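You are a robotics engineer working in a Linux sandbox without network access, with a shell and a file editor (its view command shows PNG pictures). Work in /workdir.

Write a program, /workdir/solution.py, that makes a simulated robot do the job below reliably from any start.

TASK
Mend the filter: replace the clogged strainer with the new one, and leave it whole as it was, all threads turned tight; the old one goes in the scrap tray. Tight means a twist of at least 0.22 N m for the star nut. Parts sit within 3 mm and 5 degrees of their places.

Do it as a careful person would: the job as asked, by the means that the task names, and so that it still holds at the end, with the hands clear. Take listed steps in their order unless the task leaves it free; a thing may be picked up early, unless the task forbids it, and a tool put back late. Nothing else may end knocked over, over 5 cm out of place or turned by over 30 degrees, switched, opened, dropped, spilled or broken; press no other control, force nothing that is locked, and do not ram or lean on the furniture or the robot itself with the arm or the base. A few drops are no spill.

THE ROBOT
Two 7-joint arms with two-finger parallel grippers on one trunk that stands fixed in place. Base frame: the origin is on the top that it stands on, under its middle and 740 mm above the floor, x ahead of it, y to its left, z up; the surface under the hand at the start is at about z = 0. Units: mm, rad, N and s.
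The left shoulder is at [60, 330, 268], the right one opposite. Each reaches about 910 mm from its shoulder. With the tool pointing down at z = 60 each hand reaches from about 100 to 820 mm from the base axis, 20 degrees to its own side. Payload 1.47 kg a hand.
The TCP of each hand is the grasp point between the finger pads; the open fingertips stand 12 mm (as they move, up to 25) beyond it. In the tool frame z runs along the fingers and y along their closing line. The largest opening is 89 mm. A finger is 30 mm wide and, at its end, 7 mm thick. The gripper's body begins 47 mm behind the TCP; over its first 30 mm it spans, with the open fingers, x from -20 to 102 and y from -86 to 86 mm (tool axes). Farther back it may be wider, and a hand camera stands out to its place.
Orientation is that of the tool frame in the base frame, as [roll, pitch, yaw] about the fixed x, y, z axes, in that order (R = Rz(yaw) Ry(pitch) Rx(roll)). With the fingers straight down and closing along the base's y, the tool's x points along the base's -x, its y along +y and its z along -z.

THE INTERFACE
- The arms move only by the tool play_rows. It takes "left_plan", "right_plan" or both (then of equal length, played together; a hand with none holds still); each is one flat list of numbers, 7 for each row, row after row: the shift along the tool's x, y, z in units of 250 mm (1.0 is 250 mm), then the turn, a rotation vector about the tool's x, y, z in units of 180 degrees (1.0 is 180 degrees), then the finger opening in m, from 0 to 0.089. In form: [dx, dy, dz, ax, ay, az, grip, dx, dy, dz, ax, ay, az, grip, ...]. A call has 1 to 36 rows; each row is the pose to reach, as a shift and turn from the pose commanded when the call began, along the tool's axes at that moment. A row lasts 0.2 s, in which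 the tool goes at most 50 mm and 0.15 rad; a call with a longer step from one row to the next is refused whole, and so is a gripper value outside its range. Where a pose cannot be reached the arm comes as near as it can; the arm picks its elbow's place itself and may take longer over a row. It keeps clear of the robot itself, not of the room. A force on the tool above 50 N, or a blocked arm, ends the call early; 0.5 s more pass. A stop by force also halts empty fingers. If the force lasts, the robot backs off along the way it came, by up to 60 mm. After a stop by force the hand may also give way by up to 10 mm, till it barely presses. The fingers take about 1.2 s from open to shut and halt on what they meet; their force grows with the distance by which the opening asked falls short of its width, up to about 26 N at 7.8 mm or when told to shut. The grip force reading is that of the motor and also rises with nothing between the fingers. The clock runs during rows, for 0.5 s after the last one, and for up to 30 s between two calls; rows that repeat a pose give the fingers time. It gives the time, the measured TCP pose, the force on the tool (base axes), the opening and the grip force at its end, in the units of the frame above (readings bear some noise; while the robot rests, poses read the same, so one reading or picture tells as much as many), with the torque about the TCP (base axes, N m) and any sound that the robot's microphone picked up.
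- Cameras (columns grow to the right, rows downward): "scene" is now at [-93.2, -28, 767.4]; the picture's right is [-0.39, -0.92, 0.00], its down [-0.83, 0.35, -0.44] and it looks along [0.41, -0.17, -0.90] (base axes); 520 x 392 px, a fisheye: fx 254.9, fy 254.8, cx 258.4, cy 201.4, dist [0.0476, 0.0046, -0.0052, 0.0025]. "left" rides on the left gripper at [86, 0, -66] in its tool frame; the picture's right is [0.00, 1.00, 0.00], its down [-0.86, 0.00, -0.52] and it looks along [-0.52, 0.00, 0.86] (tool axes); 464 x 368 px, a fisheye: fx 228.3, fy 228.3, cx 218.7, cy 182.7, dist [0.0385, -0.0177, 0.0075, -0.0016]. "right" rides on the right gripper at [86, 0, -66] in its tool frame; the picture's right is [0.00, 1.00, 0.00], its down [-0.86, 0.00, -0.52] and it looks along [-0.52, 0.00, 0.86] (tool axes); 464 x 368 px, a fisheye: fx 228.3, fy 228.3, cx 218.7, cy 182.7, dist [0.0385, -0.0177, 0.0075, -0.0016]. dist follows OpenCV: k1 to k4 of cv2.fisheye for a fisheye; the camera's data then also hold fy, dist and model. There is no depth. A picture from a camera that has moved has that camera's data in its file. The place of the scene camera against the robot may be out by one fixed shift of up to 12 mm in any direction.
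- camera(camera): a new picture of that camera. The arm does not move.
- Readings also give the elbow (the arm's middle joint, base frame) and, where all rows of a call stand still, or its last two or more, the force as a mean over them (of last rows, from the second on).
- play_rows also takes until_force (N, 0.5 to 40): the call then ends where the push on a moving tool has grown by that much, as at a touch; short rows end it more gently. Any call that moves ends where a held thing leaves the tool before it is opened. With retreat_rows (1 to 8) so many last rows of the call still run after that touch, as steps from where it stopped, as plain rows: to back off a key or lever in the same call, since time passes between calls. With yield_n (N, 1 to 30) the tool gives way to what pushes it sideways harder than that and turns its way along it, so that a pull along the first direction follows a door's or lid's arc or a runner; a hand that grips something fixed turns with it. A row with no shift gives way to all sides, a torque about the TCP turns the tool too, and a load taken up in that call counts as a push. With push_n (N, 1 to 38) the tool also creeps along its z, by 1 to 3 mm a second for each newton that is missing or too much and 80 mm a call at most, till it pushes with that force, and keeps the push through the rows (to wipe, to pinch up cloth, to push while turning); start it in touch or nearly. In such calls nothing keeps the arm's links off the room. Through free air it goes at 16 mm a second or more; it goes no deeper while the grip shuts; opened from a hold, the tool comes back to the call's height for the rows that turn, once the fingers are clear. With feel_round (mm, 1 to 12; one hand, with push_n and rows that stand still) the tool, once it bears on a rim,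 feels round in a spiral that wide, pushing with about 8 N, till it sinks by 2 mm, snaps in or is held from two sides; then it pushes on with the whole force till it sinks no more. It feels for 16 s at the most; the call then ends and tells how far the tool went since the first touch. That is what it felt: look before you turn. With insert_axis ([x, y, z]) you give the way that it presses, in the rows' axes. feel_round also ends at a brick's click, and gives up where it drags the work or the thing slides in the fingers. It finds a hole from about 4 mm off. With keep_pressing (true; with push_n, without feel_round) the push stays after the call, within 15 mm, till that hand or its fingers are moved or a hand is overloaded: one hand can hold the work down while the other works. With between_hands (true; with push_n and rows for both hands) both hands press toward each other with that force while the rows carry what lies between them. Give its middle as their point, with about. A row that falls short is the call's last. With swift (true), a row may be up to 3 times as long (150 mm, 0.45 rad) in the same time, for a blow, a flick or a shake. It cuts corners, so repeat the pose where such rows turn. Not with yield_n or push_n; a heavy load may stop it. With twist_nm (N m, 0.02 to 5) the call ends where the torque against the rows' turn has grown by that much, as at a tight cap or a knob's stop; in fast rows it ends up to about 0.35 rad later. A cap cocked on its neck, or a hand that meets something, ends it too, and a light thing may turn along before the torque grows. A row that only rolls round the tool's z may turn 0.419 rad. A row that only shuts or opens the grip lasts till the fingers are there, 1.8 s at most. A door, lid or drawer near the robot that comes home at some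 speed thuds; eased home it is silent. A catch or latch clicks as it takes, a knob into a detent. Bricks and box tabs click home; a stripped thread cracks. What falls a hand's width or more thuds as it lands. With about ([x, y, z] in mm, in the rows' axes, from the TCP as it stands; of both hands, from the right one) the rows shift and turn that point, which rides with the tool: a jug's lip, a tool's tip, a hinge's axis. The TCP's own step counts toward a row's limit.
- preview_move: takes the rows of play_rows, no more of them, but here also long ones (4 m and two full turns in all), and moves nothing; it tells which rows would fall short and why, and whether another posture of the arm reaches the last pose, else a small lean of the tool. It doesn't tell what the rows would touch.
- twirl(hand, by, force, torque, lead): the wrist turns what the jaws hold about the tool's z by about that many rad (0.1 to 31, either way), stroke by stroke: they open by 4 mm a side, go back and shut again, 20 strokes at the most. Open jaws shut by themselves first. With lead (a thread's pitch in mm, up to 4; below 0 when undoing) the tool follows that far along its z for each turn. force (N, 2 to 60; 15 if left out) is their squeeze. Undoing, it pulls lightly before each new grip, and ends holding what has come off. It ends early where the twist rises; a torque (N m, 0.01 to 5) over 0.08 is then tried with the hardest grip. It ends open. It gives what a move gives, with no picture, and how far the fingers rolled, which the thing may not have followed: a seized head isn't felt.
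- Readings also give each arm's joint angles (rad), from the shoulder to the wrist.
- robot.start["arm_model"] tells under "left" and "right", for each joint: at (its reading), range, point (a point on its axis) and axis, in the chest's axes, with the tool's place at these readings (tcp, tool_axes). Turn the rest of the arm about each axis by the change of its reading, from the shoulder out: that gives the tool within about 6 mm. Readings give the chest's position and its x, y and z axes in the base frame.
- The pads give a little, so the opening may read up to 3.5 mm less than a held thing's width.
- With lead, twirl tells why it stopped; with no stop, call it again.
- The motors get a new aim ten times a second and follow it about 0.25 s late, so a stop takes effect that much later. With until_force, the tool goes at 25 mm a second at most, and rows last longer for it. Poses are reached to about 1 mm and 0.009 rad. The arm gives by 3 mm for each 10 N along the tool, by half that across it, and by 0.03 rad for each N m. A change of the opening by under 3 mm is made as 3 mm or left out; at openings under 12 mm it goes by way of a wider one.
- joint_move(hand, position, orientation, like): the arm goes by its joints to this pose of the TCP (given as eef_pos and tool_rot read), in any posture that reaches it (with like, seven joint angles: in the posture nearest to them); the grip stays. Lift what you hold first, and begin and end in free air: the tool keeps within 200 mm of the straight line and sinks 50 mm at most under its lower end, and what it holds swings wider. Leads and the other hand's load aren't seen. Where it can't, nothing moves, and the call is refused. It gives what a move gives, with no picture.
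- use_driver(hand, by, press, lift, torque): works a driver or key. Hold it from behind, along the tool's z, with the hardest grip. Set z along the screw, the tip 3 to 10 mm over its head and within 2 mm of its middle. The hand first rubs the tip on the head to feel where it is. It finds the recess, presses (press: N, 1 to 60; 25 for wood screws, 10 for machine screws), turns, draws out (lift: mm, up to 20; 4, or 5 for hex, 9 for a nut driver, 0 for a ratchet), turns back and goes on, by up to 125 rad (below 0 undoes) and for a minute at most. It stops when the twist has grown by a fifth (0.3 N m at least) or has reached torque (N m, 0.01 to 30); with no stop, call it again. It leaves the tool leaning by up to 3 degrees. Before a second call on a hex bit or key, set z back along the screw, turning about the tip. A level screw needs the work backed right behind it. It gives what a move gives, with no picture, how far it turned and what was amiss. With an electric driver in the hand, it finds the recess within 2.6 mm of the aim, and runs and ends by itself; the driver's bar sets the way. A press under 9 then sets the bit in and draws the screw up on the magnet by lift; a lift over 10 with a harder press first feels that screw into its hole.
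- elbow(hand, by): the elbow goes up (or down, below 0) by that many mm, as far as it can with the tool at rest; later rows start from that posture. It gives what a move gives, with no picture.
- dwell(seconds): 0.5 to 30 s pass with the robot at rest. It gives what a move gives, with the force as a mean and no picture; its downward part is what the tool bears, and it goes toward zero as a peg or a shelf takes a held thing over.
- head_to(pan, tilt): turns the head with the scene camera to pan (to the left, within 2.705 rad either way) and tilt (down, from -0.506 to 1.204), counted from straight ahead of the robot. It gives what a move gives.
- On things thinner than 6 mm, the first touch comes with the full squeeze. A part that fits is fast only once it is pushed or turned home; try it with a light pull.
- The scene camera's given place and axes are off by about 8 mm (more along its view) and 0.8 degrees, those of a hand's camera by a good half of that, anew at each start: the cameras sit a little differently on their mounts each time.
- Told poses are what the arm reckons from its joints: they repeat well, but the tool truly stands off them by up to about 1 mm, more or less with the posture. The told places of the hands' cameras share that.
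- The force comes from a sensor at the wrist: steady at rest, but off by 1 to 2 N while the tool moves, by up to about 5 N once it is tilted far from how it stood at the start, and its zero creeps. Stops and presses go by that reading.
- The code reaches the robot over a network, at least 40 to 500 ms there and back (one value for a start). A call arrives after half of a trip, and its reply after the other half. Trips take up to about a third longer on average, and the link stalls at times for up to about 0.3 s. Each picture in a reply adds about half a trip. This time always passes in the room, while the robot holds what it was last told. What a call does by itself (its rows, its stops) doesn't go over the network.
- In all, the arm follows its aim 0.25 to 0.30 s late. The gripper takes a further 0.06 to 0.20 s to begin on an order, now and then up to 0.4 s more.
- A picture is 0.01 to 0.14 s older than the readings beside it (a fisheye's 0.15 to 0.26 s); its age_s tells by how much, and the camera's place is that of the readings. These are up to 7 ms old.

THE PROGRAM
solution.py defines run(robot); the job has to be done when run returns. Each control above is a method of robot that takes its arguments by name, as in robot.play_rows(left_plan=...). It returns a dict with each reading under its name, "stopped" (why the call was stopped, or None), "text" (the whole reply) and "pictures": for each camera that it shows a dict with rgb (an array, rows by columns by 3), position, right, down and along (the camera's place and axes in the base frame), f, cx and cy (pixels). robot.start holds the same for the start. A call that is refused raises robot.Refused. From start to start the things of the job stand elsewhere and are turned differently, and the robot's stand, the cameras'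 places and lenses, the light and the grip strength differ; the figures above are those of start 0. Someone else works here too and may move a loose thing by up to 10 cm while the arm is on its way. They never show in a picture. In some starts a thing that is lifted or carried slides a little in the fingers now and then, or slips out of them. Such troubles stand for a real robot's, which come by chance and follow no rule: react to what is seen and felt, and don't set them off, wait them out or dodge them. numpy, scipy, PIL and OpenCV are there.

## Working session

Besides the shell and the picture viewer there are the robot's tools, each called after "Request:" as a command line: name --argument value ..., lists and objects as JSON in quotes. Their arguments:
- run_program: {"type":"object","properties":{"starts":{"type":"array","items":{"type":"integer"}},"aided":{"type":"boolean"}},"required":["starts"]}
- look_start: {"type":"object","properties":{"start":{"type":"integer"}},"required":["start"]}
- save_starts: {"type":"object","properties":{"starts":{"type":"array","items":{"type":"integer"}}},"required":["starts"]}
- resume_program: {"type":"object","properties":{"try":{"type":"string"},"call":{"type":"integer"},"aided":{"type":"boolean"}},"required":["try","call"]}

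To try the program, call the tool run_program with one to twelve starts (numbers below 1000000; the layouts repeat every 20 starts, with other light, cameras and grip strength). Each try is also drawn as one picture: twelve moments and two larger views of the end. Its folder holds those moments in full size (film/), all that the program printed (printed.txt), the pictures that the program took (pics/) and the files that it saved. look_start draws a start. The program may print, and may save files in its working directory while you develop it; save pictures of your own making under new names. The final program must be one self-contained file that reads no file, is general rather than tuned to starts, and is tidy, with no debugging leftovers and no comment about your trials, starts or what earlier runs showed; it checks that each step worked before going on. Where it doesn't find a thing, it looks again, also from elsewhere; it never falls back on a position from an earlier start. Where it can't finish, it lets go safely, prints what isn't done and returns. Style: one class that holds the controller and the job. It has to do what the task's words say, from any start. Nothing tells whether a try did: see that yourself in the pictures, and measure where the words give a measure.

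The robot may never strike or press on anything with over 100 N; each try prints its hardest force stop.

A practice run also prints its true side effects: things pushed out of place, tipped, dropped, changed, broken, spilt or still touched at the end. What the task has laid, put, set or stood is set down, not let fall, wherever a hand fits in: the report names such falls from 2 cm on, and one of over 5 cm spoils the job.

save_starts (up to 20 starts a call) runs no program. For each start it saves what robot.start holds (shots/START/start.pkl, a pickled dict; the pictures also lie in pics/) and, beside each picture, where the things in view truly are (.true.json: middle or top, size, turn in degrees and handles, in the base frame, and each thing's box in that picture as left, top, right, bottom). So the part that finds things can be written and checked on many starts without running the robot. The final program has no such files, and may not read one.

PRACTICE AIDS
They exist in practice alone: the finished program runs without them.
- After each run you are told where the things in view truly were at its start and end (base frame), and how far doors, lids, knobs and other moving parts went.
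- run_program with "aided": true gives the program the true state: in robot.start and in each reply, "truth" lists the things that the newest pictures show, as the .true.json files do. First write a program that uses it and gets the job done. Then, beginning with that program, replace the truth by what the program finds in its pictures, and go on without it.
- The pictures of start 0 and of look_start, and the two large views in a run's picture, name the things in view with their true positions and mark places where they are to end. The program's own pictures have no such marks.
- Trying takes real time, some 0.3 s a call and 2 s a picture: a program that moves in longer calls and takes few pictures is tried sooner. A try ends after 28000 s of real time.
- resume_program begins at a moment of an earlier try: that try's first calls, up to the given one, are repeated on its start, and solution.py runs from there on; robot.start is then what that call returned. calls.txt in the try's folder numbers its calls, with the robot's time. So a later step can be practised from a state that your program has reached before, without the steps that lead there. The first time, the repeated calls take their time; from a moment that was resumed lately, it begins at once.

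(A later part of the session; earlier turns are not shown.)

View /workdir/my/m1.png

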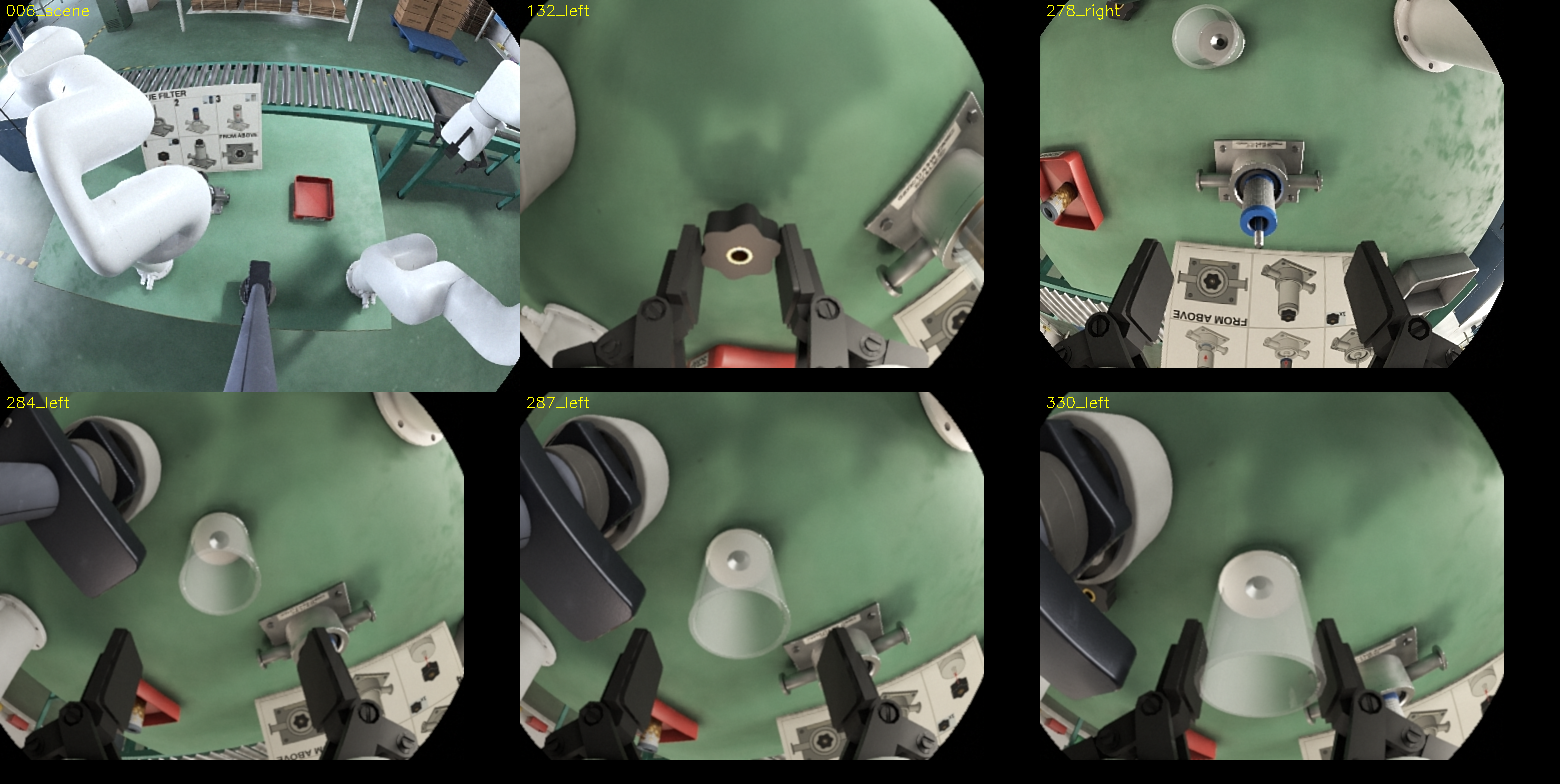

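```bash
cd /workdir && ls . src dev runs && cat src/0_head.py src/1_move.py
```

```text
.:
__pycache__
dev
my
pics
runs
shots
solution.py
src
start0

dev:
base.py
base2.py
build.sh
cal0.npy
data.py
e1.py
e10.py
e2.py
e3.py
e4.py
e5.py
e6.py
e7.py
e8.py
e9.py
feat.py
footer.py
geo.py
mont.py
sub.py
t1.py
t2.py
t3.py
tscene.py
tsee.py
zoom.py

runs:
002_start1
003_start0
004_start0
005_start0
006_start0
007_start0
008_start0
009_start0
010_start0
011_start0
012_start0
013_start0
014_start0
015_start0
016_start0
016_start1
017_start0
017_start1
017_start2
017_start3

src:
0_head.py
1_move.py
2_see.py
3_find.py
4_job.py
"""Mend the glue filter: swap the clogged strainer for the new one and close the filter up tight.

Lengths are in mm, angles in rad, forces in N. A part's pose is a 4 x 4 matrix whose origin is the middle of its
top face and whose z runs up its axis. A hand's aim is [x, y, z, yaw, lean, bank], with the yaw unwrapped.
"""
from types import SimpleNamespace as Record

import cv2
import numpy as np
from scipy.optimize import least_squares
from scipy.spatial.transform import Rotation

SIDE = {'left': 1, 'right': -1}
DOWN = np.diag([-1.0, 1.0, -1.0])
WIDE = 89.0
ROD_TOP = 141.0
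TRAY_FLOOR = 4.0
PITCH = 1.25
TIGHT = 0.22
STROKE = 4.0
UP = np.array([0, 0, 1.0, 0, 0, 0])

# The map of the bench: its cells' size and the lines of their middles.
CELL = 5
MAP_X, MAP_Y = np.arange(-100, 700, CELL), np.arange(-650, 650, CELL)

# How far a fitted pose may shift along and tilt about the axes: at rest on its foot, and between the fingers.
STANDING, HELD = (10, 10, 0.2, 0.002, 0.002), (0.15, 1, 10, 0.01, 0.3)

# How the colour changes outward across a rim.
ANY, LIGHTER, WARMER, COOLER = (0, 0, 0), (0.6, 0.6, 0.6), (0.7, 0, -0.7), (-0.7, 0, 0.7)

# seat: height of the top on the filter; grasp: height of the TCP over the top.
# rims: radius, level, lobe height, face that shows it (1 top, -1 bottom), shown from the side, colour change.
# wall: radius and two levels of the plain side. marks: colour, weight, radius, level.
PARTS = {
    'nut': Record(
        name='star nut', radius=20, height=18, seat=148, grasp=9, wall=None,
        rims=[(6.3, 0, 0, 1, False, COOLER), (4, 0, 0, 1, False, WARMER),
              (18.5, 0, 1.5, 1, True, ANY), (18.5, -16.5, 1.5, -1, True, LIGHTER)],
        marks=[('brass', 0.7, 5.2, 0), ('brass', -0.7, 11, 0), ('dark', 0.3, 12, 0)]),
    'dome': Record(
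        name='dome', radius=28, height=90, seat=130, grasp=-8, wall=(27, -32, -85),
        rims=[(28, 0, 0, 1, True, ANY), (4.8, 0, 0, 1, False, ANY),
              (28, -12, 0, 0, True, ANY), (27, -90, 0, -1, True, ANY)],
        marks=[('grey', 0.5, 12, 0), ('grey', 0.5, 23, 0), ('grey', -0.3, 35, 0)]),
    'new': Record(
        name='new strainer', radius=19, height=72, seat=112, grasp=0, wall=(18, -30, -60),
        rims=[(19, 0, 0, 1, True, WARMER), (9.5, -1.5, 0, 1, False, ANY), (19, -8, 0, 0, True, WARMER),
              (18.5, -64, 0, 0, True, COOLER), (19, -72, 0, -1, True, WARMER)],
        marks=[('blue', 1, 15, 0), ('blue', -0.5, 28, 0)]),
    'old': Record(
        name='clogged strainer', radius=19, height=72, seat=112, grasp=0, wall=(18, -30, -60),
        rims=[(19, 0, 0, 1, True, ANY), (9.5, -1.5, 0, 1, False, ANY), (19, -8, 0, 0, True, ANY),
              (18.5, -64, 0, 0, True, COOLER), (19, -72, 0, -1, True, ANY)],
        marks=[('grey', 0.4, 15, 0), ('brass', 0.8, 12, -75)]),
}
FILTER_MARKS = [('dark', 1, 12, 0), ('grey', 1, 42, -142), ('bench', 1, 100, -148)]


class FilterMender:
    """The controller of both arms and the job that they do."""

    def __init__(self, robot):
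        self.robot = robot
        self.readings = robot.start
        self.aim = {hand: self.measured(hand, 0) for hand in SIDE}
        self.grip = {hand: WIDE for hand in SIDE}
        self.mount = {camera: np.zeros(6) for camera in ('scene', *SIDE)}
        self.bare = np.zeros((len(MAP_X), len(MAP_Y), 2), bool)
        self.axis = {}
        self.seats = {}
        self.places = {}
        self.tray = None
        self.main = 'left'
        self.held = None

    # ---------------------------------------------------------------- moving

    @classmethod
    def tool(cls, aim):
        """The tool's pose at one aim or at many."""
        aim = np.asarray(aim, float)
        pose = cls.pose(aim[..., :3])
        pose[..., :3, :3] = Rotation.from_euler('ZYX', aim[..., 3:] * [1, -1, 1]).as_matrix() @ DOWN
        return pose

    def measured(self, hand, near_yaw):
        turn = Rotation.from_euler('xyz', self.readings[hand + '_tool_rot']).as_matrix() @ DOWN
        angles = Rotation.from_matrix(turn).as_euler('ZYX') * [1, -1, 1]
        angles[0] += 2 * np.pi * round((near_yaw - angles[0]) / (2 * np.pi))
        return np.append(self.readings[hand + '_eef_pos'], angles)

    def actual(self, hand):
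        return self.measured(hand, self.aim[hand][3])

    def force(self, hand):
        return np.array(self.readings.get(hand + '_mean force', self.readings[hand + '_force']))

    def plan(self, hand, aims, grips):
        """The rows that take a hand through these aims."""
        steps = np.linalg.inv(self.tool(self.aim[hand])) @ self.tool(aims)
        turns = Rotation.from_matrix(steps[:, :3, :3]).as_rotvec()
        for before, turn in zip(turns, turns[1:]):
            if np.linalg.norm(turn - before) > np.pi:
                turn *= 1 - 2 * np.pi / np.linalg.norm(turn)
        rows = np.column_stack([steps[:, :3, 3] / 250, turns / np.pi, np.broadcast_to(grips, len(aims)) / 1000])
        return {hand + '_plan': rows.ravel().tolist()}

    def play(self, hand, aims, grips=None, **limits):
        """Take a hand through the aims. True if it got to the last one, False if a given limit stopped it."""
        aims = np.array(aims)
        grips = np.broadcast_to(self.grip[hand] if grips is None else grips, len(aims))
        for first in range(0, len(aims), 36):
            start, rows = self.aim[hand], aims[first:first + 36]
            self.readings = self.robot.play_rows(**self.plan(hand, rows, grips[first:first + 36]), **limits)
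            self.aim[hand], self.grip[hand] = rows[-1].copy(), grips[first + len(rows) - 1]
            actual = self.measured(hand, (start[3] + rows[-1, 3]) / 2)
            miss = abs(actual - rows[-1])
            if self.readings['stopped'] or miss[:3].max() > 6 or miss[3:].max() > 0.08:
                way = (rows[-1] - start)[:3]
                self.aim[hand] = actual
                if 'until_force' in limits and way.any() and miss[3:].max() < 0.03:
                    self.aim[hand] = start + (rows[-1] - start) * ((actual - start)[:3] @ way) / (way @ way)
                self.check_hold(hand)
                if limits:
                    return False
                raise InterruptedError(f"the {hand} hand was stopped: {self.readings['stopped'] or 'out of reach'}")
            self.check_hold(hand)
        return True

    def check_hold(self, hand):
        if self.held and self.held.hand == hand:
            left = 'left the' in (self.readings['stopped'] or '')
            if left or self.readings[hand + '_finger_gap'] < 12:
                name, self.held = PARTS[self.held.part].name, None
                raise InterruptedError(f'the {name} slipped out of the fingers')

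    @staticmethod
    def line(start, goal, step=45):
        """Aims along a straight move, each within a row's reach of the one before."""
        change = abs(goal - start)
        count = max(np.linalg.norm(change[:3]) / step, change[3:].sum() / (0.14 if change[:2].any() else 0.13), 1)
        return np.linspace(start, goal, int(np.ceil(count)) + 1)[1:]

    def move(self, hand, goal, step=45, **limits):
        return self.play(hand, self.line(self.aim[hand], goal, step), **limits)

    def rise(self, hand, by, step=45, **limits):
        return self.move(hand, self.aim[hand] + by * UP, step, **limits)

    def set_grip(self, hand, opening):
        self.play(hand, [self.aim[hand]] * 2, opening)

    def rest(self, seconds=0.5):
        self.readings = self.robot.dwell(seconds=seconds)

    @staticmethod
    def polar(hand, place):
        """Distance and heading of one place or many from a hand's shoulder."""
        x, y = place[..., 0] - 60, place[..., 1] - 330 * SIDE[hand]
        return np.hypot(x, y), np.arctan2(y, x)

    def facing(self, hand, place):
        """The aim at a place with the camera toward the robot, as far as the wrist's range lets it be."""
        yaw = SIDE[hand] * max(0, SIDE[hand] * self.polar(hand, np.asarray(place))[1] + 0.4)
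        return np.array([*place, yaw, 0, 0], float)

    def route(self, hand, goal):
        """The legs of a way to the goal: up, across above all that stands there and round the shoulder, and down."""
        start = self.aim[hand]
        across = np.linspace(start, goal, 200)
        distance, heading = self.polar(hand, across)
        bulge = np.maximum(min(distance[0], distance[-1], 250) - distance, 0)
        across[:, :2] += bulge[:, None] * np.column_stack([np.cos(heading), np.sin(heading)])
        lowest = (across[::8, 2] - self.clearance(across[::8], self.hull(hand), self.relief(15))).max() + 10
        across[:, 2] = np.linspace(max(start[2], lowest), max(goal[2], lowest), len(across))
        steps = abs(np.diff(across, axis=0))
        rows = np.append(0, np.maximum(np.linalg.norm(steps[:, :3], axis=1) / 45, steps[:, 3:].sum(1) / 0.14).cumsum())
        marks = np.linspace(0, rows[-1], int(rows[-1]) + 2)[1:]
        legs = [np.column_stack([np.interp(marks, rows, column) for column in across.T])]
        if across[0, 2] > start[2] + 1:
            legs.insert(0, self.line(start, across[0]))
        if across[-1, 2] > goal[2] + 1:
            legs.append(self.line(across[-1], goal))
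        else:
            legs[-1][-1] = goal
        return legs

    def reaches(self, hand, goal, *further):
        """Whether a hand can travel to the goal and go on through the further aims, with the other hand away."""
        self.make_way(hand)
        aims = np.vstack(self.route(hand, goal))
        aims = np.vstack([aims[::-1][::max(3, len(aims) // 30 + 1)][::-1], *further])
        try:
            return 'fall short' not in self.robot.preview_move(**self.plan(hand, aims, self.grip[hand]))['text']
        except self.robot.Refused:
            return False

    def travel(self, hand, goal, opening=None):
        """Go to an aim through free air, after sending the other hand out of the way."""
        self.make_way(hand)
        self.follow(hand, goal, opening)

    def follow(self, hand, goal, opening=None):
        for leg in self.route(hand, goal):
            self.play(hand, leg, opening)
            self.aim[hand] += 0.3 * (self.actual(hand) - self.aim[hand])

    def make_way(self, hand):
        self.withdraw('left' if hand == 'right' else 'right')

    def withdraw(self, hand):
        home = self.facing(hand, (300, 450 * SIDE[hand], 340))
        if np.linalg.norm((home - self.aim[hand])[:3]) > 20:
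            self.follow(hand, home, WIDE)

    # ---------------------------------------------------------------- room to move

    def note_bench(self, view):
        """Mark the cells of the map, on the bench and a little above it, that this view shows to be empty."""
        bench = cv2.erode(view.colours['bench'] * (view.rgb.mean(2) > 35), np.ones((3, 3), np.uint8))
        seen = self.sample(bench, self.project(view, self.grid(MAP_X, MAP_Y, [0, 22])))
        self.bare |= seen.reshape(self.bare.shape) > 0.8

    def relief(self, margin, without=None):
        """Heights over the map, widened by a margin. What isn't known is taken to rise steeply from its edge."""
        x, y = np.meshgrid(MAP_X, MAP_Y, indexing='ij')

        def within(place, radius):
            return np.hypot(x - place[0], y - place[1]) <= radius

        if not self.axis:
            return np.full(x.shape, 270.0)
        covered = cv2.medianBlur((~self.bare.all(2)).astype(np.uint8), 3)
        heights = np.minimum(2.8 * CELL * cv2.distanceTransform(covered, cv2.DIST_L2, 5), 270).astype(float)
        axis = self.axis[self.main]
        heights[within(axis, 95) & (covered > 0)] = 38
        heights[within(axis, 40)] = 46
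        if self.tray is not None:
            heights[self.tray_depth(x, y) > -25] = 0
            heights[abs(self.tray_depth(x, y) - 4) < 5] = 36
        for part, pose in self.places.items():
            if not within(axis, 95)[within(pose[:3, 3], CELL)].any():
                heights[within(pose[:3, 3], PARTS[part].radius + 25) & (heights < 75)] = 0
        for part, pose in self.places.items():
            shape = PARTS[part]
            for point in self.carry(pose, np.outer(np.linspace(0, 1, 6), [0, 0, -shape.height])) * (part != without):
                top = point[2] + shape.radius * np.hypot(*pose[:2, 2])
                heights = np.maximum(heights, top * within(point, shape.radius) * (part != without))
        if without is None or self.where(without) != 'filter':
            heights = np.maximum(heights, ROD_TOP * within(axis, 7))
        size = 2 * round(margin / CELL) + 1
        return cv2.dilate(heights, cv2.getStructuringElement(cv2.MORPH_ELLIPSE, (size, size)))

    def hull(self, hand, opening=None):
        """Points of the gripper and of what it holds, in the tool's frame."""
        held = self.held if self.held and self.held.hand == hand else None
        half = (opening or self.readings[hand + '_finger_gap']) / 2
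        boxes = [(-40, 40, 0, half + 42, -137, -47), (40, 105, 0, 50, -137, -47),
                 (-18, 18, half, half + 36, -47, -14), (-15, 15, half, half + 9, -14, 24)]
        points = np.vstack([self.grid(*(np.linspace(low, high, int((high - low) / step) + 2) for low, high, step
                                        in zip(box[::2], box[1::2], (13, 13, 45)))) for box in boxes])
        points = np.vstack([points, points * [1, -1, 1]])
        if held:
            shape = PARTS[held.part]
            rings = [self.ring(radius, level) for radius in (8, shape.radius) for level in (0, 2 - shape.height)]
            points = np.vstack([points, self.carry(held.pose, np.vstack(rings))])
        return points

    def clearance(self, aims, hull, heights):
        """How far the hull stays above the heights at one aim or at each of many."""
        points = self.carry(self.tool(aims), hull)
        rows, columns = (np.clip(np.rint((points[..., i] - line[0]) / CELL).astype(int), 0, len(line) - 1)
                         for i, line in enumerate((MAP_X, MAP_Y)))
        return (points[..., 2] - heights[rows, columns]).min(-1)

    def choose(self, options, hull, without, lift):
        """The cheapest of the (cost, hand, aim) options that has room and that the arm reaches from above."""
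        aims = np.array([aim for _, _, aim in options])
        tight, easy, roomy = (self.clearance(aims, hull, self.relief(margin, without)) for margin in (0, 5, 20))
        costs = np.array([cost for cost, _, _ in options]) + 8 * (easy < 0.5) + 2 * (roomy < 0.5)
        for index in np.argsort(costs):
            _, hand, aim = options[index]
            turned = SIDE[hand] * (aim[3] - self.polar(hand, aim)[1])
            if tight[index] > 0.5 and 0.2 < turned < 2 * np.pi - 0.4:
                if self.reaches(hand, aim + lift * UP, aim + lift / 2 * UP, aim, aim - 8 * UP):
                    return hand, aim
        return None, None
```

```bash
cd /workdir && cat src/2_see.py src/3_find.py
```

```text
    # ---------------------------------------------------------------- pictures

    def view(self, picture, camera):
        """A picture with its camera's geometry and maps of its colours, taken relative to the green bench."""
        rgb = cv2.GaussianBlur(picture['rgb'].astype(np.float32), (0, 0), 0.6)
        log = np.log(rgb + 12)
        green, warm, light = log[..., 1] - (log[..., 0] + log[..., 2]) / 2, log[..., 0] - log[..., 2], log.mean(2)
        bench = green > min(0.12, np.percentile(green, 90))
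        green, warm, light = (c - np.median(c[bench]) for c in (green, warm, light))
        ramp = self.ramp
        plain = ramp(abs(warm - 0.05), 0.4, 0.25)
        grey = ramp(green, -0.06, -0.14) * plain
        colours = {'bench': plain - grey, 'grey': grey, 'dark': grey * ramp(light, 0, -0.5),
                   'blue': ramp(warm, -0.25, -0.55), 'brass': ramp(warm, 0.25, 0.6) * ramp(green, -0.4, -0.28),
                   'red': ramp(green, -0.28, -0.4) * ramp(warm, 0.25, 0.45)}
        gx, gy = (cv2.Sobel(log, cv2.CV_32F, *order, scale=0.125) for order in ((1, 0), (0, 1)))
        xx, xy, yy = (cv2.GaussianBlur(g.sum(2), (0, 0), 1.0) for g in (gx * gx, gx * gy, gy * gy))
        view = Record(camera=camera, picture=picture, rgb=rgb, colours=colours,
                      grain=np.dstack([xx - yy, 2 * xy]) / (xx + yy + 0.003)[..., None],
                      middle=np.array([picture['cx'], picture['cy']]), focal=np.array([picture['f'], picture['fy']]),
                      lens=list(picture['dist'])[::-1] + [1])
        return self.mounted(view, self.mount[camera])

    @staticmethod
    def mounted(view, mount):
        """The view with its camera shifted and turned by the error of its mount."""
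        axes = np.array([view.picture[key] for key in ('right', 'down', 'along')], float)
        view.centre = np.array(view.picture['position'], float) + mount[:3] @ axes
        view.axes = Rotation.from_rotvec(mount[3:]).as_matrix() @ axes
        return view

    @staticmethod
    def ramp(value, zero, one):
        return np.clip((value - zero) / (one - zero), 0, 1)

    @staticmethod
    def project(view, points):
        q = (points - view.centre) @ view.axes.T
        radius = np.hypot(q[..., 0], q[..., 1]) + 1e-9
        angle = np.minimum(np.arctan2(radius, q[..., 2]), 1.6)
        return view.middle + view.focal * q[..., :2] * (angle * np.polyval(view.lens, angle ** 2) / radius)[..., None]

    @staticmethod
    def sample(image, pixels):
        """The image at these pixels, and zero outside it."""
        flat = pixels.reshape(-1, 2).astype(np.float32)
        padded = np.resize(flat, (len(flat) // 1024 + 1, 1024, 2))
        values = cv2.remap(image, padded, None, cv2.INTER_LINEAR).reshape((-1,) + image.shape[2:])
        return values[:len(flat)].reshape(pixels.shape[:-1] + image.shape[2:])

    @staticmethod
    def ring(radius, level, count=12):
        angle = np.arange(count) * 2 * np.pi / count
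        return np.stack([radius * np.cos(angle), radius * np.sin(angle), np.full(count, float(level))], 1)

    @staticmethod
    def pose(place, turn=(0, 0, 0)):
        """Poses from places and rotation vectors, one or many of either."""
        place, turn = np.broadcast_arrays(np.asarray(place, float), np.asarray(turn, float))
        pose = np.tile(np.eye(4), place.shape[:-1] + (1, 1))
        pose[..., :3, :3] = Rotation.from_rotvec(turn.reshape(-1, 3).copy()).as_matrix().reshape(place.shape + (3,))
        pose[..., :3, 3] = place
        return pose

    @staticmethod
    def carry(pose, points):
        return points @ np.swapaxes(pose[..., :3, :3], -1, -2) + pose[..., None, :3, 3]

    @staticmethod
    def grid(*axes):
        return np.stack(np.meshgrid(*axes, indexing='ij'), -1).reshape(-1, len(axes)).astype(float)

    def outline(self, view, part, poses):
        """Points of a part's rims and walls at each pose, with their pixels, normals and visibility."""
        shape = PARTS[part]
        eye = np.einsum('ni,nij->nj', view.centre - poses[:, :3, 3], poses[:, :3, :3])
        pieces = []
        for radius, level, lobes, face, side, cue in shape.rims:
            angle = np.linspace(0, 2 * np.pi, 48 if radius > 12 else 20, endpoint=False)
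            points, ahead = (np.stack([np.cos(a), np.sin(a), 0 * a], 1) * (radius + lobes * np.cos(6 * a))[:, None]
                             + [0, 0, level] for a in (angle, angle + 0.01))
            outward = np.cross(ahead - points, [0, 0, 1])
            outward /= np.linalg.norm(outward, axis=1, keepdims=True)
            sight = eye[:, None] - points
            sight /= np.linalg.norm(sight, axis=2, keepdims=True)
            seen = (face * sight[..., 2] > 0.2) | (side & ((outward * sight).sum(2) > 0.12))
            pieces.append((points, ahead, outward, np.tile(cue, (len(angle), 1)), seen[..., None]))
        for way in (1, -1) if shape.wall else ():
            radius, top, bottom = shape.wall
            distance = np.hypot(eye[:, 0], eye[:, 1]) + 1e-9
            angle = np.arctan2(eye[:, 1], eye[:, 0]) + way * np.arccos(np.minimum(radius / distance, 1))
            outward = np.stack([np.cos(angle), np.sin(angle), 0 * angle], 1)[:, None]
            points = radius * outward + np.linspace(top, bottom, 10)[:, None] * [0, 0, 1]
            pieces.append((points, points + [0, 0, 0.2], outward, ANY, (distance > 2 * radius)[:, None, None]))
        points, ahead, outward, cues, seen = (
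            np.concatenate(column, 1) for column in zip(*(np.broadcast_arrays(*piece) for piece in pieces)))
        pixels, tangent, beyond = (self.project(view, self.carry(poses, p)) for p in (points, ahead, points + outward))
        normals = (tangent - pixels)[..., ::-1] * [1, -1]
        normals /= np.linalg.norm(normals, axis=2, keepdims=True) + 1e-9
        normals *= np.sign((normals * (beyond - pixels)).sum(2, keepdims=True))
        return points, pixels, normals, cues, seen[..., 0]

    def colour_match(self, view, marks, poses):
        return sum(weight * self.sample(view.colours[colour],
                                        self.project(view, self.carry(poses, self.ring(radius, level)))).mean(-1)
                   for colour, weight, radius, level in marks)

    def edge_match(self, view, part, poses):
        _, pixels, normals, _, seen = self.outline(view, part, poses)
        grain = self.sample(view.grain, pixels)
        nx, ny = normals[..., 0], normals[..., 1]
        agreement = grain[..., 0] * (nx * nx - ny * ny) + grain[..., 1] * 2 * nx * ny
        return (agreement * seen).sum(1) / np.maximum(seen.sum(1), 1)

    def nearest_edges(self, view, part, pose, reach):
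        """The visible outline points, and how far along its normal and how strong the edge near each one is."""
        points, pixels, normals, cues, seen = (a[0] for a in self.outline(view, part, pose[None]))
        points, pixels, normals, cues = points[seen], pixels[seen], normals[seen], cues[seen]
        steps = np.arange(-reach - 1, reach + 1.1, 0.5)
        line = pixels[:, None] + normals[:, None] * steps[:, None]
        profile = sum(self.sample(view.rgb, line + k * normals[:, None, ::-1] * [1, -1]) for k in (-1, 0, 1)) / 3
        slope = (profile[:, 2:] - profile[:, :-2]) / (profile.mean((1, 2), keepdims=True) + 20)
        strength = np.where(cues.any(1)[:, None], (slope * cues[:, None]).sum(2), np.linalg.norm(slope, axis=2))
        before, here, after = strength[:, :-2], strength[:, 1:-1], strength[:, 2:]
        peaks = here * (here >= before) * (here > after) * np.exp(-0.5 * (steps[2:-2] / reach) ** 2)
        best = np.arange(len(points)), peaks.argmax(1)
        shift = 0.25 * (after - before)[best] / np.maximum((2 * here - before - after)[best], 1e-6)
        offsets = steps[2:-2][best[1]] + np.clip(shift, -0.25, 0.25)
        return points, pixels, normals, offsets, self.ramp(peaks[best], 0.015, 0.07)

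    def fit(self, view, part, start, freedom, frame):
        """Refine a pose on the picture's edges. freedom: how far it may shift and tilt along frame's axes."""
        freedom = np.append(freedom, 0.5)

        def moved(change):
            change = change * freedom
            pose = start.copy()
            pose[:3, :3] = (Rotation.from_rotvec(frame[:, :2] @ change[3:5]).as_matrix() @ start[:3, :3]
                            @ Rotation.from_rotvec([0, 0, change[5] * (part == 'nut')]).as_matrix())
            pose[:3, 3] += frame @ change[:3]
            return pose

        change = np.zeros(6)
        for reach in (4, 3, 2, 2, 1.5):
            points, pixels, normals, offsets, weights = self.nearest_edges(view, part, moved(change), reach)

            def misses(trial):
                return ((self.project(view, self.carry(moved(trial), points)) - pixels) * normals).sum(1) - offsets

            miss = misses(change)
            slopes = np.stack([misses(change + 1e-3 * unit) - miss for unit in np.eye(6)], 1) / 1e-3
            step = np.zeros(6)
            for _ in range(5):
                weighted = slopes.T * weights / (1 + ((miss + slopes @ step) / (0.3 * reach)) ** 2)
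                step = -np.linalg.solve(weighted @ slopes + np.eye(6), weighted @ miss + change)
            change += step
        *_, offsets, weights = self.nearest_edges(view, part, moved(change), 2.5)
        return moved(change), (weights * (abs(offsets) < 1)).sum() / max(len(weights), 1)

    def best_pose(self, view, part, poses, freedom, frame=np.eye(3), marks=None):
        """The best fit near any of the poses, with its colour match and the share of its outline that is seen."""
        marks = marks or PARTS[part].marks
        colour = self.colour_match(view, marks, poses)
        keep = np.argsort(-colour)[:1500 if part != 'nut' else 300]
        poses, colour = poses[keep], colour[keep]
        if part == 'nut':
            poses = (poses[:, None] @ self.pose(0, np.outer(np.arange(5), [0, 0, np.pi / 15]))).reshape(-1, 4, 4)
            colour = np.repeat(colour, 5)
        score = 0.5 * colour + self.edge_match(view, part, poses)
        fits = []
        for _ in range(3):
            start = poses[score.argmax()]
            pose, share = self.fit(view, part, start, freedom, frame)
            fits.append(Record(pose=pose, share=share, colour=self.colour_match(view, marks, pose)))
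            score[np.linalg.norm(poses[:, :3, 3] - start[:3, 3], axis=1) < 4] -= 10
        return max(fits, key=lambda fit: fit.share + 0.5 * fit.colour)

    # ---------------------------------------------------------------- finding things

    def look(self, camera):
        self.rest()
        return self.view(self.robot.camera(camera=camera)['pictures'][camera], camera)

    def around(self, place, reach, step):
        span = np.arange(-reach, reach + 0.1, step)
        return self.pose(np.asarray(place) + self.grid(span, span, [0]))

    def find_filter(self, scene):
        """Find the filter in the scene, then make sure of it and of each hand's camera from close by."""
        poses = self.pose(self.grid(np.arange(120, 460, 4), np.arange(-400, 400, 4), [PARTS['nut'].seat]))
        score = self.colour_match(scene, FILTER_MARKS, poses)
        for _ in range(3):
            rough = poses[score.argmax(), :3, 3]
            score[np.linalg.norm(poses[:, :3, 3] - rough, axis=1) < 60] = -1
            self.main = 'left' if rough[1] > -40 else 'right'
            other = 'right' if self.main == 'left' else 'left'
            self.axis = {self.main: rough[:2]}
            self.bare[:] = False
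            self.note_bench(scene)
            views = self.calibrate(self.main, rough)
            if views:
                self.axis[other] = self.axis[self.main]
                views += self.calibrate(other, np.append(self.axis[other], rough[2]))
                axes = np.array([scene.picture[key] for key in ('right', 'down', 'along')])
                self.mount['scene'] = np.append(axes @ np.append(self.axis[self.main] - rough[:2], 0), np.zeros(3))
                self.bare[:] = False
                for view in views + [scene]:
                    self.note_bench(self.mounted(view, self.mount[view.camera]))
                return True
        return False

    def calibrate(self, hand, top):
        """Look at the nut from several sides, and solve for the filter's axis and the error of the camera's mount."""
        views, pixels = [], []
        spread = np.array([6, 6, 6, 0.012, 0.012, 0.012, 30, 30])
        guess = np.array([0, 0, 0, 0, 0, 0, *top[:2]], float)
        solved = guess

        def misses(trial):
            centre = np.append(trial[6:], top[2])
            off = [self.project(self.mounted(view, trial[:6]), centre) - pixel for view, pixel in zip(views, pixels)]
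            return np.append(np.ravel(off) / 0.5, (trial - guess) / spread)

        for ahead, aside, height, yaw in ((0, 0, 110, 0), (0, 60, 60, 0), (50, -60, 45, 0), (0, 0, 32, 0),
                                          (0, 0, 40, 1.6), (0, 0, 100, 3.1), (0, 0, 35, 3.1)):
            centre = np.append(solved[6:], top[2])
            aim = self.facing(hand, centre + [ahead, aside, height]) + [0, 0, 0, SIDE[hand] * yaw, 0, 0]
            aim[2] -= min(self.clearance(aim, self.hull(hand), self.relief(10)) - 5, 0)
            if not self.reaches(hand, aim):
                continue
            self.travel(hand, aim, WIDE)
            view = self.mounted(self.look(hand), solved[:6])
            found = self.best_pose(view, 'nut', self.around(centre, 20 if views else 45, 1), (10, 10, 6, 0.01, 0.01))
            if found.share > 0.45 and found.colour > 0.3:
                views.append(view)
                pixels.append(self.project(view, found.pose[:3, 3]))
                solved = least_squares(misses, solved, x_scale=spread, loss='soft_l1', f_scale=2).x
        if len(views) < 5 or np.median(abs(misses(solved)[:-8])) > 2:
            return []
        self.mount[hand], self.axis[hand] = solved[:6], solved[6:]
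        return views

    def find_tray(self, view):
        """Note the red tray's middle and axes, if the view shows enough of it."""
        x, y = np.arange(0, 700, 2), np.arange(-650, 650, 2)
        red = self.sample(view.colours['red'], self.project(view, self.grid(x, y, [25]))).reshape(len(x), -1) > 0.5
        joined = cv2.morphologyEx(red.astype(np.uint8), cv2.MORPH_CLOSE, np.ones((15, 15), np.uint8))
        count, labels = cv2.connectedComponents(joined)
        for label in range(1, count):
            rows, columns = np.nonzero(labels == label)
            middle, size, angle = cv2.minAreaRect(np.column_stack([x[rows], y[columns]]).astype(np.float32))
            if 110 < min(size) and max(size) < 190 and 4 * len(rows) > 0.5 * size[0] * size[1]:
                angle = np.radians(angle + 90 * (size[0] > size[1]))
                self.tray = Record(middle=np.array(middle), across=np.array([np.cos(angle), np.sin(angle)]))
                return True
        return False

    def tray_depth(self, x, y):
        """How far places lie inside the tray's outer edge."""
        (cos, sin), x, y = self.tray.across, x - self.tray.middle[0], y - self.tray.middle[1]
        return np.minimum(65 - abs(x * cos + y * sin), 75 - abs(y * cos - x * sin))

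    def where(self, part):
        """'filter', 'tray' or 'bench' for a part that is known to rest there properly, else None."""
        pose, shape = self.places.get(part), PARTS[part]
        if pose is None:
            return None
        middle = self.carry(pose, np.array([[0, 0, -shape.height / 2]]))[0]
        if self.tray is not None and self.tray_depth(*middle[:2]) > 12:
            return 'tray'
        if pose[2, 2] < np.cos(0.06):
            return None
        over_seat = pose[2, 3] - shape.seat
        if np.linalg.norm(middle[:2] - self.axis[self.main]) < 3.5 and -2 < over_seat < (9.5 if part == 'nut' else 2):
            return 'filter'
        return 'bench' if abs(pose[2, 3] - shape.height) < 2 else None

    def spot(self, view, part):
        """The pose of a part that no hand holds, if the view shows it: where it was, or anywhere else."""
        shape, known = PARTS[part], self.places.get(part)
        searches = []
        if known is not None:
            searches.append((self.around((0, 0, 0), 6, 1) + known - np.eye(4), STANDING))
        on_rod = self.pose(np.append(self.axis[self.main], shape.seat) + self.grid(*[np.arange(-3, 4)] * 2, range(30)))
        searches.append((on_rod, (3, 3, 10, 0.03, 0.03)))
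        places = self.grid(np.arange(0, 620, 2.5), np.arange(-560, 560, 2.5), [shape.height])
        places = places[np.linalg.norm(places - view.centre, axis=1) < 450]
        if self.tray is not None:
            places[:, 2] += TRAY_FLOOR * (self.tray_depth(places[:, 0], places[:, 1]) > 0)
        searches.append((self.pose(places), STANDING))
        for poses, freedom in searches:
            found = self.best_pose(view, part, poses, freedom)
            if found.share > 0.5 and found.colour > 0.45:
                return found.pose
        return None

    def watch(self, hand, part):
        """Look for a part with a hand's camera and note where it is. Returns how far it is from where it was."""
        view = self.look(hand)
        self.note_bench(view)
        known, pose = self.places.get(part), self.spot(view, part)
        if pose is None:
            self.places.pop(part, None)
            return np.inf
        self.places[part] = pose
        return np.inf if known is None else np.linalg.norm((pose - known)[:3, 2:] * [40, 1])

    def search(self, part, hint=None):
        """Look for a part from above, first near the hint and then all over the bench."""
        stops = [(x, y) for x in (330, 220) for y in (100, 300, -100, -300)] + [(330, 470), (330, -470)]
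        stops.sort(key=lambda stop: np.linalg.norm(stop - (self.axis[self.main] if hint is None else hint[:2])))
        for x, y in ([] if hint is None else [hint[:2] + [30, 0]]) + stops:
            for hand in sorted(SIDE, key=lambda hand: abs(self.polar(hand, np.array([x, y]))[0] - 380)):
                aim = self.facing(hand, (x, y, 230))
                aim[2] -= min(self.clearance(aim, self.hull(hand), self.relief(15)) - 10, 0)
                if self.reaches(hand, aim):
                    self.travel(hand, aim, WIDE)
                    self.watch(hand, part)
                    break
            if part in self.places:
                return
        raise RuntimeError(f'the {PARTS[part].name} is nowhere to be seen')

    def fit_held(self, view, hand, part, near):
        """The pose in the tool's frame of the part between the fingers, sought about the given one."""
        tool = self.tool(self.actual(hand))
        for reach, tilt in ((3, 0.1), (16, 0.7)):
            shifts, tilts = np.linspace(-reach, reach, 2 * reach + 1), np.arange(-tilt, tilt + 0.01, 0.05)
            changes = self.grid(shifts, [0], shifts, [0], tilts, [0])
            poses = self.pose(near[:3, 3] + changes[:, :3], changes[:, 3:])
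            poses[:, :3, :3] = poses[:, :3, :3] @ near[:3, :3]
            found = self.best_pose(view, part, tool @ poses, HELD, tool[:3, :3])
            if found.share > 0.6 and found.colour > 0.45:
                break
        return np.linalg.inv(tool) @ found.pose if found.share > 0.45 else None

    def look_at_held(self):
        """Bring the pose of the held part up to date, since it may have slid. Returns the view."""
        held = self.held
        view = self.look(held.hand)
        self.check_hold(held.hand)
        seen = self.fit_held(view, held.hand, held.part, held.pose)
        if seen is not None:
            held.pose = self.pose(seen[:3, 3] + held.bias[:3], held.bias[3:])
            held.pose[:3, :3] = held.pose[:3, :3] @ seen[:3, :3]
        return view
```

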